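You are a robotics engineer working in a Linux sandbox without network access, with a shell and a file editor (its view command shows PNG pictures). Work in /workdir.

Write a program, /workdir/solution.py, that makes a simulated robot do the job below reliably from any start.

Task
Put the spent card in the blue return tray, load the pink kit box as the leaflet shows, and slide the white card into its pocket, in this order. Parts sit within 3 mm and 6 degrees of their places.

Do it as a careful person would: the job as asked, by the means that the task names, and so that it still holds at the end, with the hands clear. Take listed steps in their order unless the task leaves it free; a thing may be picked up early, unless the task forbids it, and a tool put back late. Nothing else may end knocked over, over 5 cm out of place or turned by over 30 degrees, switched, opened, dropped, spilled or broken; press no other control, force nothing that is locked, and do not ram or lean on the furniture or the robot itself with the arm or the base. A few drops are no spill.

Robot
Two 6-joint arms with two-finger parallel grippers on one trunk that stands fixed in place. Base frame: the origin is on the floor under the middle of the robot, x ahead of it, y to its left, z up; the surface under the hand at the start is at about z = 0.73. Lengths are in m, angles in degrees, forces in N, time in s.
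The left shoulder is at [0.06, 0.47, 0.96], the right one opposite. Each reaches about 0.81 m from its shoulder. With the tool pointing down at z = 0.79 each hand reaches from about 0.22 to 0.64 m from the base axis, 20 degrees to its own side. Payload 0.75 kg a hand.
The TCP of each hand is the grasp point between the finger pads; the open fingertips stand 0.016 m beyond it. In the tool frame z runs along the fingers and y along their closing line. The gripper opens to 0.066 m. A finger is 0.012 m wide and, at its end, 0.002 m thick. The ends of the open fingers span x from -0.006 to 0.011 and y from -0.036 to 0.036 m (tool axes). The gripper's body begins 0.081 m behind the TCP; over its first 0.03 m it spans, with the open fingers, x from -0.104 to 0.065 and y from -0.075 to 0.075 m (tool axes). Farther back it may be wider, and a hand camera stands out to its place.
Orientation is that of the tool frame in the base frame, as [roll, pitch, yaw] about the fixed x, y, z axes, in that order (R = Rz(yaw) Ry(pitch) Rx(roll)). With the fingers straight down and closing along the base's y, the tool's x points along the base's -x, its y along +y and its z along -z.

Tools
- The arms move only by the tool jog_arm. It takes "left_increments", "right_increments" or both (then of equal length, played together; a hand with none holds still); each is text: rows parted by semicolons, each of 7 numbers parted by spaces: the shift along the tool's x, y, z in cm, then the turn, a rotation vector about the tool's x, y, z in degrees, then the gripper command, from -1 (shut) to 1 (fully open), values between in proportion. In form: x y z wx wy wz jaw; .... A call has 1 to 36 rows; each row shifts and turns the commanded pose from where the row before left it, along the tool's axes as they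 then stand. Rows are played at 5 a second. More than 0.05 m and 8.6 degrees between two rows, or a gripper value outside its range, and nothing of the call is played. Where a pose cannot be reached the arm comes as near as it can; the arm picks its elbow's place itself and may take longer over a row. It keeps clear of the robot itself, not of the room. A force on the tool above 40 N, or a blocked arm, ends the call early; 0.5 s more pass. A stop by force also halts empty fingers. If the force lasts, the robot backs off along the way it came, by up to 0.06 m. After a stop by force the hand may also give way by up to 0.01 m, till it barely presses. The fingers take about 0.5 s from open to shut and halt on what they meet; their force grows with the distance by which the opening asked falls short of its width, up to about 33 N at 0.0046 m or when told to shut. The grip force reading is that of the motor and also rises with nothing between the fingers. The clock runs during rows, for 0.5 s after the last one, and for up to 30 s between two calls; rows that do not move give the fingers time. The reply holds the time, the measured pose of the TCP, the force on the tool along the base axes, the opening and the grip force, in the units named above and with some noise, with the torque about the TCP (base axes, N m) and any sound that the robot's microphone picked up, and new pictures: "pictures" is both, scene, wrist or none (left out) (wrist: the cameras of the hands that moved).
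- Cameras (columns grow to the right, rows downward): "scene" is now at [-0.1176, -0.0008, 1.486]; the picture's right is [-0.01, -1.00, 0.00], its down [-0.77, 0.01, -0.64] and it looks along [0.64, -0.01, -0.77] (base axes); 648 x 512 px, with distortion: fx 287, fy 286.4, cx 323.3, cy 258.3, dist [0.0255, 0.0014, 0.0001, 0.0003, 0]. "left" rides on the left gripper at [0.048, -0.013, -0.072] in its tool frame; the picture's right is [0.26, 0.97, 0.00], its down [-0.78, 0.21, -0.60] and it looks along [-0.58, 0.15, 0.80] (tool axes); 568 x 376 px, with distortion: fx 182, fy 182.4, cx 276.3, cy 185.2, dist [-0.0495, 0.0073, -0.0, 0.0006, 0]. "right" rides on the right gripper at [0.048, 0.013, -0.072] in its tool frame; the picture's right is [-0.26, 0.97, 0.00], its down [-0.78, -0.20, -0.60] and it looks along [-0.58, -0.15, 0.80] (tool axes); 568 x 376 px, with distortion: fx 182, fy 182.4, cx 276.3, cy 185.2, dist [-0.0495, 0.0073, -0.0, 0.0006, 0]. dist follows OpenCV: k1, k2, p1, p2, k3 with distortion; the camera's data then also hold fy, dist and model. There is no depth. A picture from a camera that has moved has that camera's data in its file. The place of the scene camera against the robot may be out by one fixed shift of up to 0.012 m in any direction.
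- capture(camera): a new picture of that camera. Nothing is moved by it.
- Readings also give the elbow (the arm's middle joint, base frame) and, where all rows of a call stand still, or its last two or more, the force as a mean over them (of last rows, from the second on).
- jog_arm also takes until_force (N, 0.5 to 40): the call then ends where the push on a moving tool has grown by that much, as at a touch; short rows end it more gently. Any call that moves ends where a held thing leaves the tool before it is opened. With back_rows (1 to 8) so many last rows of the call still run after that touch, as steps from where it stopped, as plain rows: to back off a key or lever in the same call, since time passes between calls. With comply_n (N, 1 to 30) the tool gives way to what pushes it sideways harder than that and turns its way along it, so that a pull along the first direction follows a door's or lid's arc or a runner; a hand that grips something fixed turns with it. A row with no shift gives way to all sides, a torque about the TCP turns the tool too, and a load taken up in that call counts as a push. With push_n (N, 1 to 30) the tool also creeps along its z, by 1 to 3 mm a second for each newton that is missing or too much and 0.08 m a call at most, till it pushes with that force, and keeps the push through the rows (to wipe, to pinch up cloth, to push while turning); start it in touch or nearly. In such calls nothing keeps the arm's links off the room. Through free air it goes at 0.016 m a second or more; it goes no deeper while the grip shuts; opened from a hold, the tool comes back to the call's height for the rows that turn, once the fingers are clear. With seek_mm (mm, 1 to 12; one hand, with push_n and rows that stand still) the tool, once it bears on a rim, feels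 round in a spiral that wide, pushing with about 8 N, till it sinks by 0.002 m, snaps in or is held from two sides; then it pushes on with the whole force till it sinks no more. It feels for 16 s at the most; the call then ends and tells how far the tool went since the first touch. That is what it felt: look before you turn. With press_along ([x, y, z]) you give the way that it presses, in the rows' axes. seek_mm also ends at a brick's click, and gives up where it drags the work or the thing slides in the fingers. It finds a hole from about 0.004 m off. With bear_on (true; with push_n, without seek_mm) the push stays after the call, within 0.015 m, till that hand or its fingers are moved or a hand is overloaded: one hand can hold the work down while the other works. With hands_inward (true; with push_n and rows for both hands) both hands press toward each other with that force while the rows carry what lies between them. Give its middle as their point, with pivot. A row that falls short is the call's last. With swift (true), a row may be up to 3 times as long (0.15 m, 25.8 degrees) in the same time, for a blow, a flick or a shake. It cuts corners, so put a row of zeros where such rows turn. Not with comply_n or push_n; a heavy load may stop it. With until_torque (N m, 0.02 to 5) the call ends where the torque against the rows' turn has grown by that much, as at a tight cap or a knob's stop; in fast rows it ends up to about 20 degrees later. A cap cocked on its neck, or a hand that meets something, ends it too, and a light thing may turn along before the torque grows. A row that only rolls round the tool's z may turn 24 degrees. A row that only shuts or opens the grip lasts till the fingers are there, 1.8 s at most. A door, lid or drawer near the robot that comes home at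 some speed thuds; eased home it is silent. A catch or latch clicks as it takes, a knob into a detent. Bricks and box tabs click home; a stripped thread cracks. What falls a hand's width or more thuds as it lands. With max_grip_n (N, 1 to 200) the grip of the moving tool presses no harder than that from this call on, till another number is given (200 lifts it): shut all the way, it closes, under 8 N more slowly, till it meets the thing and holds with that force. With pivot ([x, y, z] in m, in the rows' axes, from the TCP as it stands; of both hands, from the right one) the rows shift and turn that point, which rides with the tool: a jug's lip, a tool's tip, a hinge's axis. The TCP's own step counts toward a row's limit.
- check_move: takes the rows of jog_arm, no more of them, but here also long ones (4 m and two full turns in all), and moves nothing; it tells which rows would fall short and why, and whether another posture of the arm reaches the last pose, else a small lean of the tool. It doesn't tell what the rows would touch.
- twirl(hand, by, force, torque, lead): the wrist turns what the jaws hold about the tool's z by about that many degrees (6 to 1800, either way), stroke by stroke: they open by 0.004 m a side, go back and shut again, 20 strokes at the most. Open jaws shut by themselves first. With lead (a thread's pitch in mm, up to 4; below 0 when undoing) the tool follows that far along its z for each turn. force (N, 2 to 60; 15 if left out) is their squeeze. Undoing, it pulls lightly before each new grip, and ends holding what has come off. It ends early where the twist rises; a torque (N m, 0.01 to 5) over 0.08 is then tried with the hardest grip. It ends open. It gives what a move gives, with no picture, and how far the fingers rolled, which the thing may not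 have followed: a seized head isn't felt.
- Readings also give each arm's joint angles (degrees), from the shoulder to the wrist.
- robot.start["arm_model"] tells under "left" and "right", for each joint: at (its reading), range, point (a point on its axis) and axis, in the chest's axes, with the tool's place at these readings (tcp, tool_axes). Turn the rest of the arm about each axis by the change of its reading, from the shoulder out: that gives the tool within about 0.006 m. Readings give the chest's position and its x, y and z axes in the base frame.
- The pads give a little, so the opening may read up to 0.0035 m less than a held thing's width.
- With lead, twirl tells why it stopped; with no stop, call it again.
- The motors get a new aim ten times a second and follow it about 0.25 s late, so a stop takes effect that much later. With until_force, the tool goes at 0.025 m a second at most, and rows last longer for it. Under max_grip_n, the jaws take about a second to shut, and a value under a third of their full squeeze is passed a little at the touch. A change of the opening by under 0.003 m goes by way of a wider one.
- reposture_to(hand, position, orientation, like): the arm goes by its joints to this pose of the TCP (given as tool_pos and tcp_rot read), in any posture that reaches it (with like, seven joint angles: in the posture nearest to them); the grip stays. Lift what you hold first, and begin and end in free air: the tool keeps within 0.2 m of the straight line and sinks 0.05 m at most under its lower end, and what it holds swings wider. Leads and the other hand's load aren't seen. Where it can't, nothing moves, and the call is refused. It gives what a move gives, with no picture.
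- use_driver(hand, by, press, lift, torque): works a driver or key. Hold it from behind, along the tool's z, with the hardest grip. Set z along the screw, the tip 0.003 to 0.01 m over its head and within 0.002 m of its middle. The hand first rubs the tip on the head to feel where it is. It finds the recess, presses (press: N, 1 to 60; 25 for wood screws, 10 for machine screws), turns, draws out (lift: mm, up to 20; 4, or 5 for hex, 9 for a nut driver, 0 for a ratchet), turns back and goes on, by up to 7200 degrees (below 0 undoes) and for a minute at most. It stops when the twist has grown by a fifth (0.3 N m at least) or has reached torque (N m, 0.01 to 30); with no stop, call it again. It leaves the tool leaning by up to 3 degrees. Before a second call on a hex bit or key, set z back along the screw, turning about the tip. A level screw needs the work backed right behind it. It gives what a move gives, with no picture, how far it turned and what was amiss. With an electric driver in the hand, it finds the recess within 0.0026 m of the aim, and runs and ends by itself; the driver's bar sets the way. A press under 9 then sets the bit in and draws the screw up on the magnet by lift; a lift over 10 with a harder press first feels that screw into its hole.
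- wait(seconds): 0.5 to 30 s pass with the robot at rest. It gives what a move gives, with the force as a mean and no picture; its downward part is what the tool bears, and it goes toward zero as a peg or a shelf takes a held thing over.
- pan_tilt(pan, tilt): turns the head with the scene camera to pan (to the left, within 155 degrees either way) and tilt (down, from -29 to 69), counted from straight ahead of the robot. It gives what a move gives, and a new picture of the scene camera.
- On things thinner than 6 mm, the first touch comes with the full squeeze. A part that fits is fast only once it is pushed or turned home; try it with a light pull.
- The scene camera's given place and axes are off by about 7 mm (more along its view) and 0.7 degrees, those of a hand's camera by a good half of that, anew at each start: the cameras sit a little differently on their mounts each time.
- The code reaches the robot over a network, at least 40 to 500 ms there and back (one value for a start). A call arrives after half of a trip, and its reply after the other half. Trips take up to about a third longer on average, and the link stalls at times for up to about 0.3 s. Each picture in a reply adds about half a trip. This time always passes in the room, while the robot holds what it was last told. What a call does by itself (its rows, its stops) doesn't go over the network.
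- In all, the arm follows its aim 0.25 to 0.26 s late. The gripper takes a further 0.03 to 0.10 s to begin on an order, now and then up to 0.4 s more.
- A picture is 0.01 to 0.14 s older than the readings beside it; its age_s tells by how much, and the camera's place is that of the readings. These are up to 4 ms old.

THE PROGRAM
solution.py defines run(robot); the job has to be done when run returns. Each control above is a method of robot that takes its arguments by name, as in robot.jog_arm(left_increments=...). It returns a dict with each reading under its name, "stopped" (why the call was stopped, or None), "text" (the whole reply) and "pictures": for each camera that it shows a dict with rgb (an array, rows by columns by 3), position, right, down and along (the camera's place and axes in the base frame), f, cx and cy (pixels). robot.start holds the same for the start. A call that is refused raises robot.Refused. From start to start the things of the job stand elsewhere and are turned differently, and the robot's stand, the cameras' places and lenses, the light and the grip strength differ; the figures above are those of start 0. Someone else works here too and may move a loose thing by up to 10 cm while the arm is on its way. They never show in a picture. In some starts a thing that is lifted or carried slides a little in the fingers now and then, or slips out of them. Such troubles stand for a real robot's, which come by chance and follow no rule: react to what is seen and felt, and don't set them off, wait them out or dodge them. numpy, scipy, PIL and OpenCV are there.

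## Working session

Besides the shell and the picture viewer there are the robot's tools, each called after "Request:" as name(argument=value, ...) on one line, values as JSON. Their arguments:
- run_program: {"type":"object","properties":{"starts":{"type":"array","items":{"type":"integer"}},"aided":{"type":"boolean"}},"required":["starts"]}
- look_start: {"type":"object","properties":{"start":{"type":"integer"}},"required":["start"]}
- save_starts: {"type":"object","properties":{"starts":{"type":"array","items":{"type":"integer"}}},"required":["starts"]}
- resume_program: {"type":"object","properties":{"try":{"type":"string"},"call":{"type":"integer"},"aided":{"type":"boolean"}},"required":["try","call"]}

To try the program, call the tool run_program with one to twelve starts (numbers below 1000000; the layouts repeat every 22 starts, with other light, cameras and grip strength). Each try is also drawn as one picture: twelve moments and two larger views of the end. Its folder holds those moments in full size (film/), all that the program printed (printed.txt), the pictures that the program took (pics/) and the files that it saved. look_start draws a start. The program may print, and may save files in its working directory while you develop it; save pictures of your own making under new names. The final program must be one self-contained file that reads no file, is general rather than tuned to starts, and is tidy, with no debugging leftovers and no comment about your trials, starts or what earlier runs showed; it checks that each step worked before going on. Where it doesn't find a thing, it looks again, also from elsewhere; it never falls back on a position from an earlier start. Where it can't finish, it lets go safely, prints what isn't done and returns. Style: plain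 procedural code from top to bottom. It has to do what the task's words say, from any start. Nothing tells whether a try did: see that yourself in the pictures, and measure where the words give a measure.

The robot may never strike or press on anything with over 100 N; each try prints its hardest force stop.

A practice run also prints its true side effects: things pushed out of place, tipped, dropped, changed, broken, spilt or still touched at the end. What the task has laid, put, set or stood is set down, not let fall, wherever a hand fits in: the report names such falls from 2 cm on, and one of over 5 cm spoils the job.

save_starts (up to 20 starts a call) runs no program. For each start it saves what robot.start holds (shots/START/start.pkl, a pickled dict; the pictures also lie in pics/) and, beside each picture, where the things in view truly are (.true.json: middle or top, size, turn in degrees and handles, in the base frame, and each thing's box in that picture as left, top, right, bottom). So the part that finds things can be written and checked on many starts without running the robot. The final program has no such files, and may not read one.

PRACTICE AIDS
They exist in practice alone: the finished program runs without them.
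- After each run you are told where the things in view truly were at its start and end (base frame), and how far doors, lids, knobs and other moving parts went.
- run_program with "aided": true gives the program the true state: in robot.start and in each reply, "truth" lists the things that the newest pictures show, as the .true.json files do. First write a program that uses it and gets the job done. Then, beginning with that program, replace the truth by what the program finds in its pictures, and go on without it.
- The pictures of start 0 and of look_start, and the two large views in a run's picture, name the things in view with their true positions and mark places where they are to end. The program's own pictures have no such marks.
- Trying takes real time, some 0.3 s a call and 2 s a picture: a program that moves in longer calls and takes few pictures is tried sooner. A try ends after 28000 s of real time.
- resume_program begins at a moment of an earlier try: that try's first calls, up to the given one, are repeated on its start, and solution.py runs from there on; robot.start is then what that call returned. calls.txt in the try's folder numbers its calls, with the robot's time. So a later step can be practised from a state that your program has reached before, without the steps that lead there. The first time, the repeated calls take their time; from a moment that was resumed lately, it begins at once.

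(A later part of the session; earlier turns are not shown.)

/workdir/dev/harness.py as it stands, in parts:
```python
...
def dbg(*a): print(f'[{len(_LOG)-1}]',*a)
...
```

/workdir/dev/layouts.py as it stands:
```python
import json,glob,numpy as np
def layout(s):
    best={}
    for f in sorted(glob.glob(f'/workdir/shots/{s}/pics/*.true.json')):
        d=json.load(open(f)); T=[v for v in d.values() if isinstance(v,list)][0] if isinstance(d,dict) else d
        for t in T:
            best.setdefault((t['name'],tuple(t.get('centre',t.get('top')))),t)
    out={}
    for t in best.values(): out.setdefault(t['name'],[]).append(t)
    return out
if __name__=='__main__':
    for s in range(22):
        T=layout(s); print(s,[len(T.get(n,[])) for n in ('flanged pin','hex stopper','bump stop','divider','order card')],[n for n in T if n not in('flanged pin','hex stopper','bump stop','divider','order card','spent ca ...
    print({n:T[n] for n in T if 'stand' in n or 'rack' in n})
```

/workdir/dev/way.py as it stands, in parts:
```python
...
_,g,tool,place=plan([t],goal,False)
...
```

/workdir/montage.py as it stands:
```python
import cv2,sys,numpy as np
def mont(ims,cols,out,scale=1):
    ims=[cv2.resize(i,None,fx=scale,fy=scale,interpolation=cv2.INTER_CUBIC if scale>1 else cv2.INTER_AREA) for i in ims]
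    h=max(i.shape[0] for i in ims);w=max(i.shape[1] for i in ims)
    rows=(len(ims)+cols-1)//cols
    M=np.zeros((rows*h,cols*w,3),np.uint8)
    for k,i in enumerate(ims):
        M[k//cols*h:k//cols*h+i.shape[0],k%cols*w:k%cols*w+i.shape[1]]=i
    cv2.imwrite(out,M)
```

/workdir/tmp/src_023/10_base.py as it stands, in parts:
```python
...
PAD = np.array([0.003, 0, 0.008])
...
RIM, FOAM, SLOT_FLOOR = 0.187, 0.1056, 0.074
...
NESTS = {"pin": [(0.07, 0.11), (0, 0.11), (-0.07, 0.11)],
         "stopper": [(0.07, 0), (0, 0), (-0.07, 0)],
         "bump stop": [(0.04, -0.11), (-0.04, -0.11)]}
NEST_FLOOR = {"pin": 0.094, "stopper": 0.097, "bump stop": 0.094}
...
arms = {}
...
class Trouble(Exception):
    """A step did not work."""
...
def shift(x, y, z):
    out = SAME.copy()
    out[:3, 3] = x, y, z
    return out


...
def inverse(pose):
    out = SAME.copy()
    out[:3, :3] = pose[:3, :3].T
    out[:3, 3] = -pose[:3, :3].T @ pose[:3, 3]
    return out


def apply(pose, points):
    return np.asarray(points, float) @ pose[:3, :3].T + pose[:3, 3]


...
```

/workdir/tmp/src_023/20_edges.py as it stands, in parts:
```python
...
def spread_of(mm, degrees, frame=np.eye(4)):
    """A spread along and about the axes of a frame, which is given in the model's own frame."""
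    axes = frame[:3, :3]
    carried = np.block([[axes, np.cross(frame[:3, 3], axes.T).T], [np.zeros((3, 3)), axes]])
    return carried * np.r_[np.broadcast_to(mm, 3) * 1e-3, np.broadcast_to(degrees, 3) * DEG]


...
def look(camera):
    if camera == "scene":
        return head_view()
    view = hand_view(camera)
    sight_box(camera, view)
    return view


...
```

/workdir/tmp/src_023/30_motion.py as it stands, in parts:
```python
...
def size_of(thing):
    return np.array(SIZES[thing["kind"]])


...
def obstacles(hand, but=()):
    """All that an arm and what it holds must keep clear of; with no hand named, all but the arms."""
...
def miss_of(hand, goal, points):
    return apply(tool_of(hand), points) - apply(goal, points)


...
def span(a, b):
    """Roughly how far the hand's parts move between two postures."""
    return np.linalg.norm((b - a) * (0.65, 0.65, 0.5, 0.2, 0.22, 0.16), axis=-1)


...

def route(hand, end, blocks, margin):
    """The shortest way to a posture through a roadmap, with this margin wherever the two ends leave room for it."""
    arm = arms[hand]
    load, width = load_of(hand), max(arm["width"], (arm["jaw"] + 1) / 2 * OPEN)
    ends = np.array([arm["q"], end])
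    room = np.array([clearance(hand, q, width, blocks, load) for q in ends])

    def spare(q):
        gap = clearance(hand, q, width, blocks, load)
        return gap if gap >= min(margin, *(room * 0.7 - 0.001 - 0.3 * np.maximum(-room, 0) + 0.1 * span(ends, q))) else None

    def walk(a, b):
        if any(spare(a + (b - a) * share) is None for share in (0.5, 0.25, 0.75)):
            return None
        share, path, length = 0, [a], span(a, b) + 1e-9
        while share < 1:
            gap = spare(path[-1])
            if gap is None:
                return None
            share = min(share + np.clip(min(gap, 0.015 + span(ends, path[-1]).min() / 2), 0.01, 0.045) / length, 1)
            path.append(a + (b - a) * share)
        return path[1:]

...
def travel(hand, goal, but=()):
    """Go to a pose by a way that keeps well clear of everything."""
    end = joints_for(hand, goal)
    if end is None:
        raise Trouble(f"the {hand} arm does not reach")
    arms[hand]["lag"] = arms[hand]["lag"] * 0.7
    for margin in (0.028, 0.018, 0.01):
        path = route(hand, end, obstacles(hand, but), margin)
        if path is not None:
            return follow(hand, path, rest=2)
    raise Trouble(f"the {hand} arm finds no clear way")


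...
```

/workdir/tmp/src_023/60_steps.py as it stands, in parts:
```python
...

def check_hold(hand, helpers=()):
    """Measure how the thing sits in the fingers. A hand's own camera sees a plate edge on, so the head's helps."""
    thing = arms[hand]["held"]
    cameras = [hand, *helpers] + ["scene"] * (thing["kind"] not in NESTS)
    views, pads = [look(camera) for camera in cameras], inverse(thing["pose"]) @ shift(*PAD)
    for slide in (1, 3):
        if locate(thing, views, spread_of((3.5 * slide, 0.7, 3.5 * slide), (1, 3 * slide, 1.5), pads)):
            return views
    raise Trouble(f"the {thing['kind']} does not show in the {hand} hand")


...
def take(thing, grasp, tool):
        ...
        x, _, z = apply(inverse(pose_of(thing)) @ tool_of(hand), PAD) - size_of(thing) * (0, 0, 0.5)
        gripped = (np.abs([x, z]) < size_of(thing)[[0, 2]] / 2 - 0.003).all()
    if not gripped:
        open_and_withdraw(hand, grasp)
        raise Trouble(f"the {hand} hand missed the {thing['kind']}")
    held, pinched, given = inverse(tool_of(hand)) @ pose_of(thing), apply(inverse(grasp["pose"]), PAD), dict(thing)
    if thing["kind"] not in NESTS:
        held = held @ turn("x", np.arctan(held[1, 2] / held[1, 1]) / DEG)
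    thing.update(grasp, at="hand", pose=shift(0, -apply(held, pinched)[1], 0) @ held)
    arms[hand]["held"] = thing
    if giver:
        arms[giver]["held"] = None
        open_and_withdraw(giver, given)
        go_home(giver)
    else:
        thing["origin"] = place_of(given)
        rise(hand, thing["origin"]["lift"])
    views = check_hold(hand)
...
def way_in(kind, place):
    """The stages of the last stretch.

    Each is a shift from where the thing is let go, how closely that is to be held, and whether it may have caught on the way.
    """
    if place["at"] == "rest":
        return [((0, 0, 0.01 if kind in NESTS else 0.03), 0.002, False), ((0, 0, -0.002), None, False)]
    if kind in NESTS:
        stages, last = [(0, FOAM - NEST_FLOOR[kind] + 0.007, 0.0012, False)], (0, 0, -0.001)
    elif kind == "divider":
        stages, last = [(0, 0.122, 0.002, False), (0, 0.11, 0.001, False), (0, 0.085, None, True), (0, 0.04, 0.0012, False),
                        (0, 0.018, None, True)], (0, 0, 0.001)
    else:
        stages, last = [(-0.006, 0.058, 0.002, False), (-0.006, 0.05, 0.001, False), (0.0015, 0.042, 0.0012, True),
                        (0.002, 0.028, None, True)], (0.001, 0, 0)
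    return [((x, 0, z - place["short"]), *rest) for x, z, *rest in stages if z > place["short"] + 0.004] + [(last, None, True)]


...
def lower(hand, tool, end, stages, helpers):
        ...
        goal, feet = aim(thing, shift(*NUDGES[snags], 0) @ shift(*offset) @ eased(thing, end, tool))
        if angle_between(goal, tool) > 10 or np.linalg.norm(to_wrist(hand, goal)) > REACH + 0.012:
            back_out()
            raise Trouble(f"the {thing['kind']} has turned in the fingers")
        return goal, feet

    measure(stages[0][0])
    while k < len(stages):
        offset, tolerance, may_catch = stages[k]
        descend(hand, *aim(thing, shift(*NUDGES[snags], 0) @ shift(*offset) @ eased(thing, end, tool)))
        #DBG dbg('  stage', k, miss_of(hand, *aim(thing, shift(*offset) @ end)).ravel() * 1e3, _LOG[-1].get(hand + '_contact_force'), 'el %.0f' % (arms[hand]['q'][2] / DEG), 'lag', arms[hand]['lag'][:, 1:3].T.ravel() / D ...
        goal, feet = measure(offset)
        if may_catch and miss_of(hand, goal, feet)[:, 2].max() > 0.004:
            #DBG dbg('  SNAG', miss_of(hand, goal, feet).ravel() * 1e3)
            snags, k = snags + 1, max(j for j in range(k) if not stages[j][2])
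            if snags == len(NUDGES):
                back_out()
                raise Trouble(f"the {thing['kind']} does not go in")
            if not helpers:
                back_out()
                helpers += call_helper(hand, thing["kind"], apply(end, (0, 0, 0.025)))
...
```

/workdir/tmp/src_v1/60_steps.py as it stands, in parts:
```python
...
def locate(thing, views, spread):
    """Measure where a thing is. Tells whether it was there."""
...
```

```bash
cd /workdir && cat src/55_survey.py && cat src/40_find.py
```

```text
# ---------------------------------------------------------------- surveying

CLEAR = 0.4
IN_SLOT = spread_of((2, 0.7, 0.7), (2, 0.1, 0.2))
IN_POCKET = shift(*POCKET) @ turn("z", 90)
PARTS_SIDE = (-0.32, -0.62), (0.2, 0.22)
LEVELS = [(0.002, (-0.3, -0.6), (0.2, 0.6)), (FOAM, (-0.135, -0.175), (0.135, 0.175))]
LOOKOUTS = [(-0.22, -0.42, 0.02), (-0.07, -0.42, 0.02), (0.08, -0.38, 0.02), (-0.1, -0.3, 0.02), (-0.23, -0.25, 0.02),
            (-0.24, -0.05, 0.02)]
MORE_LOOKOUTS = [(-0.07, -0.09, FOAM), (0.05, -0.08, FOAM), (-0.07, 0.09, FOAM), (0.05, 0.08, FOAM), (-0.24, 0.1, 0.02),
                 (-0.22, 0.3, 0.02), (0.05, 0.27, 0.02)]


def viewpoint(hand, target, reach, swing=0, lean=0):
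    """A tool pose from which the hand's camera has the point in clear view, beside the fingers."""
    blocks, screen, best = obstacles(hand), stacked(box_walls()), (NO_GOOD, None)
    for far, aside, tilt in itertools.product((0, 0.04, 0.08, 0.13), range(-75, 76, 25), range(-30, 61, 15)):
        ray = apply(mount_of(hand), (reach + far) * unit(np.array([0, -0.42, 1])))
        pose = shift(*target) @ pointing(heading_to(hand, target) + aside, tilt) @ shift(*-ray)
        q = joints_for(hand, pose)
        if q is None:
            continue
        merit = comfort(q) - 25 * far - ((aside - swing) / 35) ** 2 - ((tilt - lean) / 25) ** 2
        if merit > best[0] and clearance(hand, q, OPEN, blocks, load_of(hand)) > 0.025:
            merit -= 10 * hidden(np.array([target]) + [0, 0, 0.01], (pose @ mount_of(hand))[:3, 3], screen)[0]
            best = max(best, (merit, pose), key=lambda b: b[0])
    return best[1]


def look_at(hand, target, reach=0.24, swing=0, lean=0):
    """A list with a view of the point, or an empty one if the hand finds no place to look from."""
    pose = viewpoint(hand, target, reach, swing, lean)
    if pose is None:
        return []
    travel(hand, pose)
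    return [look(hand)]


def look_round(points, reach, swing):
    """The head's view with the arms out of the way, and views of these points by the hand on their side."""
    for hand in HANDS:
        go_home(hand)
    views = [head_view()]
    for point in points:
        go_home(OTHER[hand_for(point)])
        views += look_at(hand_for(point), point, reach, swing)
    return views


def hand_for(point):
    return "left" if point[1] > 0 else "right"


def colour_mask(view, colour):
    red, green, blue = view["image"].transpose(2, 0, 1)
    if colour == "blue":
        return (blue - red > 0.55 * (view["image"].mean(2) + 12)) & (blue > green) & (view["free"] > 0)
    return (np.minimum(red, green) - blue > 0.2 * (red + 15)) & (red > 0.95 * green) & (view["free"] > 0)


def share_of(views, colour, points):
    """How many of the points that show in the views have that colour, as a share."""
    hits = seen = 0
    for view in views:
        uv = pixels(view, points[~hidden(points, view["pose"][:3, 3], stacked(box_walls()))])[None]
        if uv.size:
            hits += look_up(colour_mask(view, colour).astype(np.float32), uv).sum()
            seen += look_up(view["free"], uv).sum()
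    return hits / max(seen, 1)


def blue_patch(view, side):
    """The middle of what the head sees of blue on that side of the box."""
    rows, columns = np.nonzero(colour_mask(view, "blue"))
    points = on_level(view, np.column_stack([columns, rows]), 0.04) if len(rows) else np.zeros((0, 3))
    points = points[(np.abs(points[:, 0]) < 0.35) & (np.abs(points[:, 1] * side - 0.47) < 0.47 - OUTER[1])]
    return np.median(points, 0) if len(points) > 20 else None


def fit_blue(views, points, near):
    """Shift and turn the points over the table till they lie on blue in all the views."""
    tries = np.array([[near[0], near[1], 0]])
    for metres, angle, blur in ((0.045, 2, 6), (0.015, 0.15, 3), (0.005, 0.05, 1.5), (0.002, 0.02, 1)):
        tries = np.vstack([tries, tries[DICE.integers(len(tries), size=4000)] + DICE.normal(size=(4000, 3)) * (metres, metres, angle)])
        flat = (points[:, 0] + 1j * points[:, 1]) * np.exp(1j * tries[:, 2:]) + tries[:, :1] + 1j * tries[:, 1:2]
        placed, merit = np.dstack([flat.real, flat.imag, np.broadcast_to(points[:, 2], flat.shape)]), 0
        for view in views:
            image = cv2.GaussianBlur((colour_mask(view, "blue") - 0.4 * view["free"]).astype(np.float32), (0, 0), blur)
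            merit = merit + look_up(image, pixels(view, placed)).mean(1)
        tries = tries[np.argsort(-merit)[:25]]
    return shift(*tries[0, :2], 0) @ turn("z", tries[0, 2] / DEG)


def scan(views, kind, low, high, lie=shift(0, 0, 0.002), least=0.3):
    """The likeliest places of a thing in this region, each with how well its edges show there."""
    step, side = 0.0025, 16
    counts = np.ceil((np.array(high) - low) / (step * side)).astype(int)
    cells = (np.array(list(itertools.product(range(side), repeat=2))) - (side - 1) / 2) * step
    moves = np.hstack([cells @ lie[:2, :3], np.zeros((len(cells), 3))])
    total, weight, screen = np.zeros(counts * side), np.full(counts * side, 0.25), screens()
    for view in views:
        score, trust = np.zeros((2, *total.shape), np.float32)
        for i, j in np.ndindex(*counts):
            pose = shift(*(low + (np.array([i, j]) + 0.5) * step * side), 0) @ lie
            ahead = apply(inverse(view["pose"]), pose[:3, 3])
            sharp = min(view["f"] / np.linalg.norm(ahead) / 700, 1)
            if ahead[2] > 0.45 * np.linalg.norm(ahead) and sharp > 0.3:
                sums, count = agreement(view, pose, model_of(kind, pose, screen), moves, 0.7 * (sharp > 0.5))
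                tile = np.s_[i * side:(i + 1) * side, j * side:(j + 1) * side]
                score[tile], trust[tile] = sums.reshape(side, side) / max(count, 1), sharp * min(count / 80, 1) ** 2
        total += (0.9 * cv2.dilate(score, np.ones((3, 3))) + 0.1 * score) * trust
        weight += trust
    merit = total / weight
    peaks = np.argwhere((merit == cv2.dilate(merit, np.ones((11, 11)))) & (merit > least))
    return [(merit[i, j], shift(*(low + (np.array([i, j]) + 0.5) * step), 0) @ lie) for i, j in peaks]


def resting_spread(thing, mm):
    """How far a thing at rest may be from where it is thought to be."""
    if thing["kind"] in ("tray", "stand"):
        return spread_of((mm, mm, 1.5), (0.2, 0.2, mm / 3))
    if thing["kind"] not in NESTS:
        return spread_of((mm, mm, 1.5), (1.5, 0.3, 0.5 + mm / 4))
    if lean_of(thing["pose"]) < 3:
        return spread_of((mm, mm, 2), 0.1)
    return spread_of(0.7 * mm, (1 + mm, 1 + mm, 0.1), shift(0, 0, size_of(thing)[2] / 2))


def locate(thing, views, spread):
    """Measure where a thing is. Tells whether it was there."""
    found = match_any_spin(views, thing["kind"], pose_of(thing), spread, screens(thing))
    #DBG dbg('  locate', thing["kind"], fmt(found["pose"]), 'moved', untwist(inverse(pose_of(thing)) @ found["pose"]) * [1e3, 1e3, 1e3, 57, 57, 57], found["seen"], '%.2f %.2f' % (found["share"], found["clear"]), world['res'][:2], 'w %.1f' % (arms[thing['hand']]['width'] * 1e3) if thing['at'] == 'hand' else '')
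    if found["clear"] > CLEAR:
        thing["pose"] = inverse(tool_of(thing["hand"])) @ found["pose"] if thing["at"] == "hand" else found["pose"]
    return found["clear"] > CLEAR


def in_stand(thing):
    return (thing["kind"] in ("divider", "white card") and thing["at"] == "rest" and count_of("stand") and lean_of(thing["pose"]) < 12
            and np.abs(apply(inverse(the("stand")["pose"]), thing["pose"][:3, 3])).max() < 0.06)


def locate_stand(views, mm):
    """Measure where the stand is, and with it the plates in it."""
    stand, plates = the("stand"), [thing for thing in things if in_stand(thing)]
    before = stand["pose"]
    found = locate(stand, views, resting_spread(stand, mm))
    for plate in plates:
        plate["pose"] = stand["pose"] @ inverse(before) @ plate["pose"]
    return found


def locate_at_rest(thing, views, mm):
    """A hand sees the plate that it reaches for edge on, so the stand or the box tells better where that is."""
    if in_stand(thing):
        return locate_stand(views, mm)
    return thing["pose"] is IN_POCKET or locate(thing, views, resting_spread(thing, mm))


def may_be_there(views, kind, pose):
    """Whether a part in this pose would be clear of all that is known, and has the right colour."""
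    core = apply(pose, np.vstack([ring(0.007, z, ANY, 8)[:, :3] for z in (0.008, 0.017, 0.026)]))
    taken = any(np.linalg.norm(middle_of(t) - core.mean(0)) < 0.024 for t in things if t["kind"] in NESTS)
    return (not taken and distance(core.mean(0)[None], stacked(fixtures())) > -0.002
            and (share_of(views, "yellow", core) > 0.45) == (kind == "stopper"))


def find_parts(views):
    """Add the standing parts that the views show and that are not yet known."""
    sightings = [(merit, kind, pose) for kind in NESTS if count_of(kind) < len(NESTS[kind])
                 for merit, pose in scan(views, kind, *PARTS_SIDE)]
    for merit, kind, pose in sorted(sightings, key=lambda s: -s[0]):
        if count_of(kind) == len(NESTS[kind]) or not may_be_there(views, kind, pose):
            continue
        core, spread = apply(pose, ring(0.007, 0.017, ANY, 8)[:, :3]), resting_spread(dict(kind=kind, pose=pose), 5)
        fits = [match_any_spin([view], kind, pose, spread, screens(), 400)
                for view in views if "hand" in view and look_up(view["free"], pixels(view, core)[None]).mean() > 0.7]
        best = max(fits, key=lambda f: f["clear"] * min(f["seen"], 90), default=dict(clear=0))
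        #DBG dbg('  part?', kind, '%.2f' % merit, fmt(pose), '%.2f' % best["clear"], fmt(best.get("pose", pose)))
        if best["clear"] > 0.45:
            add(kind, best["pose"])


def fallen_fits(views, kind, near, radius, count):
    """The best fits of a part that stands or lies anyhow within this radius of a point."""
    sightings, fits = [], []
    for (level, low, high), attitude in itertools.product(LEVELS, attitudes_of(kind)):
        low, high = np.maximum(low, near[:2] - radius), np.minimum(high, near[:2] + radius)
        if (low < high).all():
            sightings += scan(views, kind, low, high, resting(kind, attitude, np.array([0, 0, level])))
    for merit, pose in sorted(sightings, key=lambda s: -s[0]):
        middle = apply(pose, (0, 0, SIZES[kind][2] / 2))
        tried = sum(np.linalg.norm(f["middle"] - middle) < 0.02 for f in fits)
        if len(fits) < count and tried < 4 and may_be_there(views, kind, pose):
            close = [view for view in views if "hand" in view]
            found = match_any_spin(close, kind, pose, resting_spread(dict(kind=kind, pose=pose), 5), screens(), 600)
            unsteady = (lean_of(found["pose"]) - lean_of(pose)) / 40
            fits.append(dict(found, middle=middle, merit=found["clear"] * found["seen"] ** 0.3 / (1 + unsteady ** 2)))
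            #DBG dbg('  fallen?', kind, '%.2f' % merit, fmt(pose), '%.2f' % found["clear"], found["seen"], fmt(found["pose"]))
    return sorted(fits, key=lambda f: -f["merit"])


def search_part(kind):
    """Look for a part that was moved or has fallen: first near where it was lost, then everywhere."""
    near = world.get("lost at", np.zeros(3))
    for radius, swing in ((0.16, 0), (0.8, 30), (0.8, -30)):
        points = sorted(LOOKOUTS + MORE_LOOKOUTS, key=lambda p: np.linalg.norm(p[:2] - near[:2]))
        points = [p for k, p in enumerate(points) if k < 3 or np.linalg.norm(p[:2] - near[:2]) < radius]
        world["unseen"], seen = 0.06, []
        views = look_round(sorted(points, key=hand_for), 0.24, swing)
        world["unseen"] = 0
        for found in fallen_fits(views, kind, near, radius, 16):
            middle = found["middle"]
            if found["clear"] < 0.3 or len(seen) == 3 or any(np.linalg.norm(middle - other) < 0.03 for other in seen):
                continue
            seen.append(middle)
            go_home(OTHER[hand_for(middle)])
            world["unseen"] = 0.06
            close = [view for aside in (-35, 35) for view in look_at(hand_for(middle), middle, 0.17, aside)]
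            world["unseen"] = 0
            for best in fallen_fits(close, kind, middle, 0.02, 5)[:1]:
                if best["clear"] > 0.45:
                    return add(kind, best["pose"])
    raise DeadEnd(f"a {kind} is nowhere to be seen")


def find_tray(views, near):
    x, y, z = np.array(SIZES["tray"]) * (0.5, 0.5, 1) - 0.003
    pose = fit_blue(views, skin((-x, -y, 0.004), (x, y, z), 0.04), near)
    found = match([v for v in views if "hand" in v], "tray", pose, resting_spread(dict(kind="tray"), 6), screens())
    #DBG dbg('  tray', fmt(pose), fmt(found["pose"]), '%.2f' % found["clear"])
    if found["clear"] > 0.4:
        add("tray", found["pose"])


def find_stand(views, near):
    """Find the stand by its edges, with the blue dividers blanked, and then the plates in its slots."""
    close = [view for view in views if "hand" in view]
    bare = [dict(view, free=view["free"] * (1 - cv2.dilate(colour_mask(view, "blue").astype(np.float32), np.ones((5, 5)))))
            for view in close]
    sightings = [s for yaw in range(-90, 90, 4) for s in scan(bare, "stand", near[:2] - 0.1, near[:2] + 0.1, turn("z", yaw), 0.15)]
    fits = [match(bare, "stand", pose, resting_spread(dict(kind="stand"), 4), screens())
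            for _, pose in sorted(sightings, key=lambda s: -s[0])[:16]]
    #DBG dbg('  stand', [(fmt(f["pose"]), '%.2f' % f["clear"]) for f in sorted(fits, key=lambda f: -f["clear"])[:8:3]])
    for found in sorted(fits, key=lambda f: -f["clear"]):
        if found["clear"] > 0.5 and not count_of("stand"):
            add("stand", found["pose"])
            if not find_plates(close):
                things.pop()


def find_plates(views):
    """Add the plates that the stand holds, and tell whether there are any.

    A plate that is drawn out leaning away from the stand's middle jams, so each is taken as leaning a little toward it.
    """
    slots = [the("stand")["pose"] @ shift(0, y, 0.008) @ turn("x", 30 * y) for y in (0.05, 0, -0.05)]
    for kind in ("divider", "divider", "white card"):
        if count_of(kind) < COUNTS[kind]:
            clear = [match(views, kind, slot, IN_SLOT, screens())["clear"] for slot in slots]
            #DBG dbg('  plate', kind, '()', np.array(clear))
            if max(clear) > 0.5:
                add(kind, slots.pop(int(np.argmax(clear))))
    return len(slots) < 3


def survey_parts():
    """Look over the table for the parts, a second time from other places if need be."""
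    for swing, reach in ((0, 0.24), (40, 0.2)):
        if any(count_of(kind) < len(NESTS[kind]) for kind in NESTS):
            world["unseen"] = 0.06
            views = look_round(LOOKOUTS, reach, swing)
            world["unseen"] = 0
            find_parts(views)


def survey_blue(kind, hand, finder):
    """Find the tray or the stand: roughly by its blue from the head, then closely from the hand on its side."""
    for turned in (0, 25, -25):
        if count_of(kind):
            return
        views = look_round([], 0, 0)
        near = blue_patch(views[0], SIDE[hand])
        if near is None:
            near = np.array([0, 0.4 * SIDE[hand], 0.04])
        world["unseen"] = 0.105
        for swing in (-30, 30):
            views += look_at(hand, near, 0.28, swing + turned)
        world["unseen"] = 0
        finder(views, near)
    if not count_of(kind):
        raise Trouble(f"the {kind} is nowhere to be seen")


def search_plate(kind):
    """Look for a plate that is not where it was thought to be."""
    if kind == "spent card":
        views = [view for swing in (-30, 30) for view in look_at("right", POCKET, 0.24, swing, 30)]
        if views and match(views, kind, IN_POCKET, IN_SLOT, screens())["clear"] > CLEAR:
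            add(kind, IN_POCKET)
    else:
        things[:] = [t for t in things if t["kind"] != "stand" and not in_stand(t)]
        attempt(survey_blue, "stand", "left", find_stand)
    if count_of(kind) < COUNTS[kind]:
        raise DeadEnd(f"the {kind} is not where a hand can take it")


# ---------------------------------------------------------------- finding things

# The circles that show on each part: radius and height, a little inside the chamfered corners.
CIRCLES = {"pin": [(0.0148, 0.0003), (0.015, 0.0063), (0.0144, 0.007), (0.01, 0.0488), (0.009, 0.05)],
           "stopper": [(0.0135, 0.0002), (0.0135, 0.0118), (0.0112, 0.0335)],
           "bump stop": [(0.0198, 0.0003), (0.0195, 0.0297), (0.0037, 0.0457)]}
FLATS = np.array([(np.cos(a * DEG), np.sin(a * DEG)) for a in (30, 90, 150)])


def within_part(kind, points):
    inside = False
    for k, (radius, low, high) in enumerate(PIECES[kind]):
        flat = points[..., :2]
        out = np.abs(flat @ FLATS.T).max(-1) if (kind, k) == ("stopper", 0) else np.linalg.norm(flat, axis=-1)
        inside = inside | ((out < radius - 0.0005) & (points[..., 2] > low + 0.0005) & (points[..., 2] < high - 0.0005))
    return inside


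def part_edges(kind, eye):
    edges = [ring(radius, z, ANY, 12 if radius < 0.005 else 36, kind == "stopper" and z < 0.02) for radius, z in CIRCLES[kind]]
    for k, (radius, low, high) in enumerate(PIECES[kind]):
        if (kind, k) == ("stopper", 0):
            radius, angles = radius / np.cos(30 * DEG), np.arange(6) * 60 * DEG
        elif np.hypot(eye[0], eye[1]) > 1.5 * radius:
            angles = np.arctan2(eye[1], eye[0]) + np.array([1, -1]) * np.arccos(radius / np.hypot(eye[0], eye[1]))
        else:
            continue
        slant = np.hypot(eye[0], eye[1]) / np.linalg.norm(eye)
        for c, s in zip(np.cos(angles), np.sin(angles)):
            edges.append(segment((radius * c, radius * s, low + 0.001), (radius * c, radius * s, high - 0.001),
                                 (c, s, 0), ANY, int((high - low) * slant / 0.0025) + 1))
    edges = np.vstack(edges)
    rays = edges[:, :3] + np.geomspace(0.0015, 0.045, 12)[:, None, None] * unit(eye - edges[:, :3])
    edges = edges[~within_part(kind, rays).any(0)]
    # Rounded corners make a part look a little smaller than it is.
    edges[:, :3] += 0.015 * ((0, 0, SIZES[kind][2] / 2) - edges[:, :3])
    return edges


def block_edges(size, eye, kind):
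    """The outline of a block as seen from a point."""
    half, middle, edges = np.array(size) / 2, np.array([0, 0, size[2] / 2]), []
    for along, first, second in ((0, 1, 2), (1, 2, 0), (2, 0, 1)):
        for s, t in itertools.product((1, -1), (1, -1)):
            facing = [sign * (eye - middle)[axis] > half[axis] for sign, axis in ((s, first), (t, second))]
            if facing[0] != facing[1] and half[along] > 0.005:
                out = np.eye(3)[first] * s + np.eye(3)[second] * t
                end = np.eye(3)[along] * (half[along] - 0.004)
                edges.append(segment(middle + out * half - end, middle + out * half + end, out, kind, int(18 + 120 * half[along])))
    return np.vstack(edges)


def stand_edges(eye):
    """The outline of the stand's base and of the tops of its two slotted bars."""
    edges, bars = [block_edges((0.17, 0.15, 0.008), eye, ANY)], (0.07, -0.07)
    for x, s in itertools.product(bars, (1, -1)):
        edges += [segment((x + s * 0.01, -0.072, 0.03), (x + s * 0.01, 0.072, 0.03), (s, 0, 1), ANY, 24),
                  segment((x - 0.009, s * 0.0745, 0.03), (x + 0.009, s * 0.0745, 0.03), (0, s, 1), ANY, 6)]
    edges = np.vstack(edges)
    return edges[~hidden(edges[:, :3], eye, stacked([block((x - 0.009, -0.073, 0), (x + 0.009, 0.073, 0.029)) for x in bars]))]


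def hidden(points, eye, blocks):
    """Which points lie behind one of the blocks."""
    frames, halves = blocks
    start = frames[:, :3, :3] @ points.T + frames[:, :3, 3:]
    way = (frames[:, :3, :3] @ eye + frames[:, :3, 3])[:, :, None] - start + 1e-9
    a, b = (-halves[:, :, None] - start) / way, (halves[:, :, None] - start) / way
    return (np.maximum(np.minimum(a, b).max(1), 0) < np.minimum(np.maximum(a, b).min(1), 1)).any(0)


def screens(but=None):
    """The blocks that may hide a thing from a camera."""
    blocks = [block((-0.14, -0.19, 0), (0.14, 0.19, FOAM - 0.002)), block((-0.158, -0.112, 0.137), (-0.155, 0.112, 0.152))]
    blocks += [block((-0.158, y - 0.014, 0.137), (-0.155, y + 0.014, 0.178)) for y in (0.098, -0.098)] + box_walls()
    for thing in things:
        if thing is not but:
            blocks += blocks_of(thing, pose_of(thing))
    return stacked(blocks)


def model_of(kind, pose, blocks=None):
    """The edges of that kind of thing that show from a point, when it is near the pose. The plates count with their stand."""
    def model(eye, reach=None):
        if kind in NESTS:
            edges = part_edges(kind, eye)
        elif kind == "stand":
            edges = stand_edges(eye)
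        else:
            edges = block_edges(SIZES[kind], eye, BLUE if kind == "tray" else ANY)
        if blocks is not None:
            edges = edges[~hidden(apply(pose, edges[:, :3]), apply(pose, eye), blocks)]
        for plate in (thing for thing in things if kind == "stand" and in_stand(thing)):
            slot = apply(inverse(the("stand")["pose"]), plate["pose"][:3, 3])
            outline = model_of(plate["kind"], pose @ shift(*slot), screens(plate))(eye - slot)
            edges = np.vstack([edges, outline + np.r_[slot, np.zeros(7)]])
        return edges
    return model


def edge_field(view, blur):
    """For each pixel, how clear an edge is there and which way it runs, as a vector of twice its angle."""
    if ("field", blur) not in view:
        image = cv2.GaussianBlur(view["image"], (0, 0), 0.7)
        light = cv2.GaussianBlur(image.mean(2), (0, 0), 2)[..., None] + 15
        across, down = (cv2.Sobel(image, -1, dx, 1 - dx, scale=1 / 8) / light for dx in (1, 0))
        xx, yy, xy = (across * across).mean(2), (down * down).mean(2), (across * down).mean(2)
        field = np.dstack([xx - yy, 2 * xy]) * (cv2.erode(view["free"], np.ones((3, 3))) / (xx + yy + 0.022 ** 2))[..., None]
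        view["field", blur] = cv2.GaussianBlur(field, (0, 0), blur) if blur else field
    return view["field", blur]


def agreement(view, pose, model, moves, blur=0):
    """For each small move of the model, the sum of how well its edges lie on the picture's; and their number."""
    edges, _, normal, _ = drawn(view, pose, model(apply(inverse(pose), view["pose"][:3, 3])))
    if not len(edges):
        return np.zeros(len(moves)), 0
    swing = np.cross(moves[:, None, 3:], np.eye(3))
    relative = inverse(view["pose"]) @ pose
    turns = ((np.eye(3) + swing + swing @ swing / 2) @ relative[:3, :3].T).astype(np.float32)
    points = edges[:, :3].astype(np.float32) @ turns + apply(relative, moves[:, None, :3]).astype(np.float32)
    field = look_up(edge_field(view, blur), project(view, points))
    doubled = np.column_stack([normal[:, 0] ** 2 - normal[:, 1] ** 2, 2 * normal[:, 0] * normal[:, 1]])
    return (field * doubled).sum((1, 2)), len(edges)


def match(views, kind, guess, spread, blocks=None, draws=900):
    """Search around the guess for the pose that suits the pictures best, and refine it."""
    model, tries, shape = model_of(kind, guess, blocks), np.zeros((1, spread.shape[1])), (draws, spread.shape[1])
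    for width, share, blur in ((0.8, 1, 2.0), (1.5, 0.3, 2.0), (0.3, 0.7, 1.0), (0.1, 1, 0)):
        steps = np.clip(DICE.standard_t(4, shape), -4, 4) * (DICE.random(shape) < share) * width
        tries = np.vstack([tries, tries[DICE.integers(len(tries), size=draws)] + steps])
        sums = [agreement(view, guess, model, tries @ spread.T, blur) for view in views]
        merit = sum(s for s, _ in sums) / max(sum(n for _, n in sums), 1) - 0.02 * np.log1p(np.square(tries) / 5).sum(1)
        tries = tries[np.argsort(-merit)[:12]]
    found = fit(views, model, guess, spread, (3, 2, 2), guess @ twist(spread @ tries[0]))
    sums = [agreement(view, found["pose"], model_of(kind, found["pose"], blocks), np.zeros((1, 6))) for view in views]
    seen = sum(n for _, n in sums)
    return dict(found, seen=seen, clear=float(sum(s[0] for s, _ in sums)) / max(seen, 25))


def match_any_spin(views, kind, guess, spread, blocks=None, draws=900):
    """The same for a thing that may have spun about its axis, which shows on a stopper alone."""
    if kind != "stopper":
        return match(views, kind, guess, spread, blocks, draws)
    fits = []
    for spin in (0, 20, -20):
        turned = np.kron(np.eye(2), turn("z", -spin)[:3, :3]) @ spread
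        found = match(views, kind, guess @ turn("z", spin), np.column_stack([turned, np.eye(6)[5] * 6 * DEG]), blocks, draws)
        fits.append((found["clear"] + 0.03 * (spin == 0), found))
    return max(fits, key=lambda f: f[0])[1]
```

```bash
cd /workdir && cat dev/drops.py && cat dev/feas.py && cat dev/off.py && cat dev/harness.py && ls runs | tail -30 | tr '\n' ' '
```

```text
import sys,glob,pickle,os,numpy as np
lo=int(sys.argv[1])
for d in sorted(glob.glob('/workdir/runs/*')):
    if int(os.path.basename(d)[:3])<lo or not os.path.exists(d+'/log.pkl'): continue
    try: L=pickle.load(open(d+'/log.pkl','rb'))
    except Exception as e: continue
    ev=[]; n=0; prev=None
    for i,r in enumerate(L):
        held=[t for t in r.get('things',[]) if t['at']=='hand']
        k=(held[0]['kind'],held[0]['hand']) if held else None
        if k and k!=prev: n+=1
        prev=k
        txt=r.get('text','')
        if 'left the tool' in txt or 'thud' in txt: ev.append('%d %s %s%s'%(i,k,r['tag'][12:26],' thud'*('thud' in txt)))
    print(os.path.basename(d),'carries',n,ev)
import os,sys,time; sys.path.insert(0,'/workdir/dev')
from off import *
from layouts import layout
def setup(s):
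    T=layout(s); B=np.array(T['spent card'][0]['centre'])*[1,1,0]+[.152,0,.73]
    L=load(7) if 'L7' not in globals() else L7; globals()['L7']=L
    state(L,62); S.world['base']=shift(*-B)
    for h in HANDS: S.arms[h]['cal'][:]=0
    S.things.clear()
    names={'flanged pin':'pin','hex stopper':'stopper','bump stop':'bump stop','divider':'divider','order card':'white card','spent card':'spent card'}
    for n,k in names.items():
        for t in T[n]:
            S.things.append(dict(kind=k,at='rest',pose=shift(*(np.r_[t['centre'][:2],t['foot_top_z'][0]]-B))@turn('z',t['yaw']+(90 if k in('divider','stopper') else 0))))
    t=T['blue return tray'][0];S.things.append(dict(kind='tray',at='rest',pose=shift(*(np.r_[t['top'][:2],.73]-B))@turn('z',t['yaw'])))
    return B
def tilt(g): return int(round(np.arctan2(-g['pose'][0,2],-g['pose'][2,2])/DEG))
def desc(g):
    p=apply(inverse(g['pose']),PAD)*1e3
    return '%s%d^%d%s'%(g['hand'][0].upper(),tilt(g),round(p[2]),'' if g['kind'] in NESTS else '@%d'%round(-p[0]))
def chainof(g,pl,goal):
    s=desc(g)
    while pl['at']!='goal': g,pl=pl['next']; s+='>'+desc(g)
    return s+('s%d'%round(pl['short']*1e3) if pl.get('short') else '')+'l'*('giver' in pl)
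if __name__=='__main__':
  for s in [int(a) for a in sys.argv[1:]] or range(22):
    B=setup(s); t0=time.time(); out=[]
    d=[t for t in S.things if t['kind']=='divider']; w=[t for t in S.things if t['kind']=='white card'][0]
    S.things.append(dict(kind='stand',at='rest',pose=min(d,key=lambda t:np.linalg.norm(t['pose'][:3,3]-w['pose'][:3,3]))['pose']@shift(0,0,-.008)))
    goals=[(p['kind'],p) for p in goals_in_order()]; goals[0][1].update(tray_place())
    for k,goal in goals:
        if os.environ.get('K') and k not in os.environ['K']:
            [t for t in S.things if t['kind']==k and t['at']=='rest'][0].update(at='goal',pose=goal['pose']); continue
        c=[t for t in S.things if t['kind']==k and t['at']=='rest']; goal['kind']=k
        t,g,tool,pl=plan(c,goal,False) or plan(c,goal,True) or (c[0],None,None,None); m=S.world['merit']
        out.append('FAIL' if g is None else '%s(%.0f)'%(chainof(g,pl,goal),-m))
        t.update(at='goal',pose=goal['pose'])
    print(s,B[:2],' '.join(out),'%.0fs'%(time.time()-t0),flush=True)
"""offline helpers: load a run's log into the solution's state"""
import sys,glob,pickle,types,numpy as np,cv2
sys.path.insert(0,'/workdir'); sys.path.insert(0,'/workdir/dev')
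from show import load,rdir
from montage import mont
S=types.ModuleType('S')
exec(compile(''.join(open(f).read() for f in sorted(glob.glob('/workdir/src/*.py'))).replace('#DBG ',''),'SRC','exec'),S.__dict__)
S.dbg=print; S.world['res']=(0,0)
S.fmt=lambda P:'(%.1f %.1f %.1f | yaw %.1f lean %.1f)'%(*(P[:3,3]*1e3),S.yaw_of(P),S.lean_of(P))
globals().update({k:v for k,v in S.__dict__.items() if not k.startswith('__')})
np.set_printoptions(suppress=True,linewidth=200,precision=2)
def state(L,i,calfrom=None):
    r=L[i]; c=L[calfrom if calfrom is not None else min(i+1,len(L)-1)]
    S.world.update(base=c["base"],head=c["head"],unseen=0,setbacks=0)
    for h in HANDS:
        S.arms[h]=dict(shoulder=np.array([0.06,0.47*SIDE[h],0.96]),cal=c['cal'][h][0].copy(),mount=c['cal'][h][1],held=None,sights=[],settled=True,jaw=1.,prior=c["cal"][h][0].copy(),doubt=np.diag((CAL_SPREAD*.1)**2),lag=np.zeros((2,6)))
    for k in range(i+1):
        if 'left_tool_pos' in L[k] or 'right_tool_pos' in L[k]: note(L[k])
    S.things[:]=[dict(t) for t in r.get('things',[])]
    for t in S.things:
        if t['at']=='hand': S.arms[t['hand']]['held']=t
def getview(L,i,cam,calfrom=None):
    state(L,i,calfrom); p=L[i]['pictures'][cam]; p=dict(p,rgb=p['rgb'])
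    if cam=='scene': return as_view(p,S.world['head'])
    v=as_view(p,tool_of(cam)@mount_of(cam))
    for s in finger_solids(S.arms[cam]['width']): blank(v,v['free'],apply(inverse(mount_of(cam)),s))
    blank_arm(v,OTHER[cam])
    return dict(v,hand=cam,q=S.arms[cam]['q'])
def rectify(v,origin,ex,ey,xr,yr,ppm=5000,grid=.01,gamma=1):
    xs=np.arange(*xr,1/ppm); ys=np.arange(*yr,1/ppm)[::-1]
    P=np.array(origin)+xs[None,:,None]*np.array(ex)+ys[:,None,None]*np.array(ey)
    uv=pixels(v,P).astype(np.float32)
    im=cv2.remap(v['rgb'],uv[...,0],uv[...,1],cv2.INTER_CUBIC)[:,:,::-1]
    im=(255*(im/255.)**gamma).astype(np.uint8).copy()
    for x in np.arange(np.ceil(xr[0]/grid)*grid,xr[1],grid):
        u=int((x-xr[0])*ppm); cv2.putText(im,'%d'%round(x*1e3),(u-8,12),0,.4,(0,255,0),1)
        for y in np.arange(np.ceil(yr[0]/grid)*grid,yr[1],grid):
            w=int((yr[1]-y)*ppm); cv2.circle(im,(u,w),1,(0,255,0),-1); cv2.putText(im,'%d'%round(y*1e3),(0,w+4),0,.4,(0,255,0),1)
    return im
def crop(v,centre,half=50,sc=6,pts=(),gamma=1):
    c=np.round(centre).astype(int); M=np.array([[sc,0,-(c[0]-half)*sc],[0,sc,-(c[1]-half)*sc]],float)
    im=cv2.warpAffine(v['rgb'][:,:,::-1],M,(2*half*sc,2*half*sc),flags=cv2.INTER_CUBIC)
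    im=(255*(im/255.)**gamma).astype(np.uint8).copy()
    for k,P in enumerate(pts):
        for u in np.array(P).reshape(-1,2): cv2.circle(im,tuple(np.clip(M@[*u,1],-9999,9999).round().astype(int)),1,((0,0,255),(0,255,0),(255,100,0),(0,255,255))[k%4],-1)
    return im
def save(ims,cols,sc=1,name='a'): mont(ims,cols,f'/workdir/tmp/{name}.png',sc)
def truths(L,i=0):
    T0={}
    for t in L[i]['truth']: T0.setdefault(t['name'],[]).append(t)
    return T0

import pickle as _pk, time as _time, traceback as _tb, sys as _sys
_LOG=[]
class _Rec:
    def __init__(s,robot):
        s._r=robot; s.start=robot.start; s.Refused=robot.Refused; _LOG.append(dict(robot.start,call='start',args={},tag='start'))
    def __getattr__(s,name):
        def f(**k):
            fr=_sys._getframe(1); st=[]
            while fr and len(st)<9 and fr.f_code.co_name not in('run','_main'): st.append(fr.f_code.co_name); fr=fr.f_back
            snap=_pk.dumps(({a:b for a,b in world.items() if a not in('robot','views')},arms,things)) if name!='capture' and any(n in st for n in('travel','grip')) else None
            t0=_time.time(); r=getattr(s._r,name)(**k); r['wall']=_time.time()-t0
            _LOG.append(dict(r,call=name,args=k,state=snap,tag='<'.join(st),cal={h:(a['cal'].copy(),a['mount'].copy()) for h,a in arms.items()},base=world.get('base'),head=world.get('head'),
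                things=[{a:(b.copy() if isinstance(b,np.ndarray) else b) for a,b in t.items()} for t in things]))
            return r
        return f
def dbg(*a): print(f'[{len(_LOG)-1}]',*a)
def fmt(P): return '(%.1f %.1f %.1f | yaw %.1f lean %.1f)'%(*(P[:3,3]*1e3),yaw_of(P),lean_of(P))
def truth(): 
    return next((r['truth'] for r in reversed(_LOG) if r.get('truth')),[])
np.set_printoptions(suppress=True,linewidth=200,precision=2)
_main=run
def run(robot):
    t=_time.process_time(); w=_time.time()
    try: _main(_Rec(robot))
    except Exception: print(_tb.format_exc())
    finally:
        _dump(); print('cpu',_time.process_time()-t,'wall',_time.time()-w,'calls',len(_LOG),'pics',sum(len(r.get('pictures',())) for r in _LOG)); print(' \n'*3000)
def restore(rundir,k):
    """dev only: take up the state that an earlier try had just before its call k+1"""
    L=_pk.load(open('/workdir/runs/'+rundir+'/log.pkl','rb')); st=L[k+1]['state']
    w,a,t=_pk.loads(st); world.update(w); arms.update(a); things[:]=t; _LOG[0]['truth0']=L[0].get('truth0',L[0].get('truth'))
def tell(kind):
    n={'pin':'flanged pin','stopper':'hex stopper','white card':'order card'}.get(kind,kind)
    T0=_LOG[0].get('truth0') or _LOG[0].get('truth')
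    if not T0: return
    c=[t for t in T0 if t['name']=='spent card'][0]; B=np.array(c['centre'])*[1,1,0]+[.152,0,.73]
    dbg('  truth',[(np.round((np.r_[t['centre'][:2],t['foot_top_z'][0]]-B)*1e3).astype(int).tolist(),t['yaw'],t['tilt']) for t in truth() if t['name']==n and 'centre' in t])

def _dump():
    out=[]
    for r in _LOG:
        r=dict(r)
        if r.get('pictures'): r['pictures']={c:dict(p,rgb=cv2.imencode('.jpg',p['rgb'],[cv2.IMWRITE_JPEG_QUALITY,97,cv2.IMWRITE_JPEG_SAMPLING_FACTOR,cv2.IMWRITE_JPEG_SAMPLING_FACTOR_444])[1]) for c,p in r['pictures'].items()}
        out.append(r)
    _pk.dump(out,open('log.pkl','wb'))
021_start69 021_start71 021_start74 021_start76 021_start79 021_start82 021_start84 021_start85 022_start84 023_start101 023_start106 023_start107 023_start90 023_start91 023_start98 024_start110 024_start111 024_start114 024_start115 024_start116 024_start118 024_start119 024_start121 024_start122 024_start124 025_start111 025_start116 025_start118 025_start119 025_start124 
```

```bash
cd /workdir && python3 - <<'E'
import re
def sub(f,a,b,n=1):
    s=open(f).read(); assert s.count(a)>=1,(f,a); open(f,'w').write(s.replace(a,b) if n==0 else s.replace(a,b,n))
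f='src/60_steps.py'
sub(f,'''def check_hold(hand, helpers=()):
    """Measure how the thing sits in the fingers. A hand's own camera sees a plate edge on, so the head's helps."""
    thing = arms[hand]["held"]
    cameras = [hand, *helpers] + ["scene"] * (thing["kind"] not in NESTS)
    views, pads = [look(camera) for camera in cameras], inverse(thing["pose"]) @ shift(*PAD)
    for slide in (1, 3):
        if locate(thing, views, spread_of((3.5 * slide, 0.7, 3.5 * slide), (1, 3 * slide, 1.5), pads)):
            return views
    raise Trouble(f"the {thing['kind']} does not show in the {hand} hand")
''','''def between_pads(thing):
    """Whether the fingers could hold the thing as it is thought to sit."""
    x, y, z = apply(inverse(thing["pose"]), PAD) - size_of(thing) * (0, 0, 0.5)
    beside = np.hypot(x, y) if thing["kind"] in NESTS else abs(x) - size_of(thing)[0] / 2
    return max(beside, abs(z) - size_of(thing)[2] / 2) < 0.01


def check_hold(hand, helpers=()):
    """Measure how the thing sits in the fingers. A hand's own camera sees a plate edge on, so the head's helps.

    A part that does not show clearly, but keeps the fingers apart, is taken to sit as before.
    """
    thing = arms[hand]["held"]
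    cameras = [hand, *helpers] + ["scene"] * (thing["kind"] not in NESTS)
    views, before = [look(camera) for camera in cameras], thing["pose"]
    for guess, slide in ((before, 1), (before, 3), (thing["gripped"], 2)):
        spread = spread_of((3.5 * slide, 0.7, 3.5 * slide), (1, 3 * slide, 1.5), inverse(guess) @ shift(*PAD))
        thing["pose"] = guess
        if locate(thing, views, spread) and between_pads(thing):
            return views
    thing["pose"] = before
    #DBG dbg('  UNSEEN', thing["kind"])
    if thing["kind"] not in NESTS or arms[hand]["width"] < 0.003:
        raise Trouble(f"the {thing['kind']} does not show in the {hand} hand")
    return views
''')
sub(f,'''    thing.update(grasp, at="hand", pose=shift(0, -apply(held, pinched)[1], 0) @ held)
''','''    held = shift(0, -apply(held, pinched)[1], 0) @ held
    thing.update(grasp, at="hand", pose=held, gripped=held)
''')
sub(f,'''    Each is a shift from where the thing is let go, how closely that is to be held, and whether it may have caught on the way.
    """
    if place["at"] == "rest":
        return [((0, 0, 0.01 if kind in NESTS else 0.03), 0.002, False), ((0, 0, -0.002), None, False)]
    if kind in NESTS:
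        stages, last = [(0, FOAM - NEST_FLOOR[kind] + 0.007, 0.0012, False)], (0, 0, -0.001)
    elif kind == "divider":
        stages, last = [(0, 0.122, 0.002, False), (0, 0.11, 0.001, False), (0, 0.085, None, True), (0, 0.04, 0.0012, False),
                        (0, 0.018, None, True)], (0, 0, 0.001)
    else:
        stages, last = [(-0.006, 0.058, 0.002, False), (-0.006, 0.05, 0.001, False), (0.0015, 0.042, 0.0012, True),
                        (0.002, 0.028, None, True)], (0.001, 0, 0)
    return [((x, 0, z - place["short"]), *rest) for x, z, *rest in stages if z > place["short"] + 0.004] + [(last, None, True)]
''','''    Each is a shift from where the thing is let go, how closely that is to be held and, where the thing may catch on
    the way, how far above the mark it then stays at least.
    """
    if place["at"] == "rest":
        return [((0, 0, 0.01 if kind in NESTS else 0.03), 0.002, None), ((0, 0, -0.002), None, None)]
    if kind in NESTS:
        stages, last = [(0, FOAM - NEST_FLOOR[kind] + 0.007, 0.0012, None)], ((0, 0, -0.001), None, 0.004)
    elif kind == "divider":
        stages = [(0, 0.122, 0.002, None), (0, 0.11, 0.001, None), (0, 0.085, None, 0.004), (0, 0.04, 0.0012, None),
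                  (0, 0.018, None, 0.004)]
        last = (0, 0, 0.001), None, 0.004
    else:
        stages = [(-0.006, 0.058, 0.002, None), (-0.006, 0.05, 0.001, None), (0.0015, 0.042, 0.0012, 0.004), (0.002, 0.028, None, 0.009)]
        last = (0.001, 0, 0), None, 0.009
    return [((x, 0, z - place["short"]), *rest) for x, z, *rest in stages if z > place["short"] + 0.004] + [last]
''')
sub(f,'offset, tolerance, may_catch = stages[k]','offset, tolerance, caught = stages[k]')
sub(f,'if may_catch and miss_of(hand, goal, feet)[:, 2].max() > 0.004:','if caught and miss_of(hand, goal, feet)[:, 2].max() > caught:')
f='src/30_motion.py'
sub(f,'''def route(hand, end, blocks, margin):
    """The shortest way to a posture through a roadmap, with this margin wherever the two ends leave room for it."""''','''def route(hand, end, blocks, margin, growth):
    """The shortest way to a posture through a roadmap. Out of a narrow place at either end, the gap grows to the margin."""''')
sub(f,'np.maximum(-room, 0) + 0.1 * span(ends, q)','np.maximum(-room, 0) + growth * span(ends, q)')
sub(f,'''    for margin in (0.028, 0.018, 0.01):
        path = route(hand, end, obstacles(hand, but), margin)''','''    for margin, growth in ((0.028, 0.1), (0.018, 0.1), (0.018, 0.03), (0.01, 0.015), (0.005, 0)):
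        path = route(hand, end, obstacles(hand, but), margin, growth)''')
sub(f,'''span(ends, path[-1]).min() / 2), 0.01, 0.045) / length, 1)''','''span(ends, path[-1]).min() / 2), 0.01, stride) / length, 1)''')
sub(f,'''    ends = np.array([arm["q"], end])
''','''    ends, stride = np.array([arm["q"], end]), 0.045 if load is None else 0.022
''')
E
cat dev/way.py; export OPENBLAS_NUM_THREADS=1; python3 dev/lint.py; python3 dev/drops.py 18
```

```text
import sys,os,time; sys.path.insert(0,'/workdir/dev')
from off import *
L=load('25.116'); state(L,165,166); t=S.arms['right']['held']; S.arms['right']['jaw']=-1.
goal=[g for g in goals_in_order() if g['kind']=='pin'][2]
_,g,tool,place=plan([t],goal,False)
pose=within_reach('right',shift(0,0,place['lift']+.014)@tool,.585); end=joints_for('right',pose); q=S.arms['right']['q']
B=obstacles('right'); ld=load_of('right')
print(q/DEG,end/DEG,[clearance('right',x,.019,B,ld) for x in(q,end)])
print('ways out',[(np.round(true_chain('right',x)[0][:3,3]*1e3).tolist(),round(clearance('right',x,.019,B,ld)*1e3)) for x in ways_out('right',tool_of('right'))])
for m in (.028,.018,.01):
    t0=time.time(); print(m,[route('right',end,B,m) is not None for _ in range(8)],time.time()-t0)
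unused ['restore']
018_start44 carries 14 []
018_start45 carries 14 []
018_start47 carries 17 []
018_start49 carries 1 ["69 ('spent card', 'right') glide<rise<tak thud"]
018_start50 carries 11 ["158 ('pin', 'right') glide<settle<l", "374 ('stopper', 'right') travel<hover<p thud", '375 None d<follow<trave thud']
018_start53 carries 22 ["445 ('bump stop', 'right') travel<hover<p"]
018_start57 carries 14 []
018_start60 carries 15 []
018_start62 carries 18 ["261 ('stopper', 'right') glide<rise<tak"]
018_start63 carries 21 []
019_start45 carries 0 []
020_start44 carries 0 []
020_start63 carries 0 []
021_start66 carries 19 ["96 ('pin', 'right') travel<hover<p", "254 ('stopper', 'right') travel<hover<p", "409 ('stopper', 'right') tempt<take_sto"]
021_start68 carries 15 ["246 ('stopper', 'right') travel<hover<p"]
021_start69 carries 19 ["216 ('stopper', 'left') travel<hover<p", "456 ('bump stop', 'right') travel<hover<p"]
021_start71 carries 16 []
021_start74 carries 13 []
021_start76 carries 16 ["192 ('stopper', 'left') travel<hover<p"]
021_start79 carries 1 []
021_start82 carries 15 []
021_start84 carries 17 []
021_start85 carries 6 []
022_start84 carries 0 []
023_start101 carries 15 []
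023_start106 carries 17 []
023_start107 carries 16 []
023_start90 carries 16 []
023_start91 carries 15 []
023_start98 carries 16 []
025_start111 carries 14 []
025_start116 carries 13 []
025_start118 carries 13 []
025_start119 carries 15 []
025_start124 carries 15 []
```

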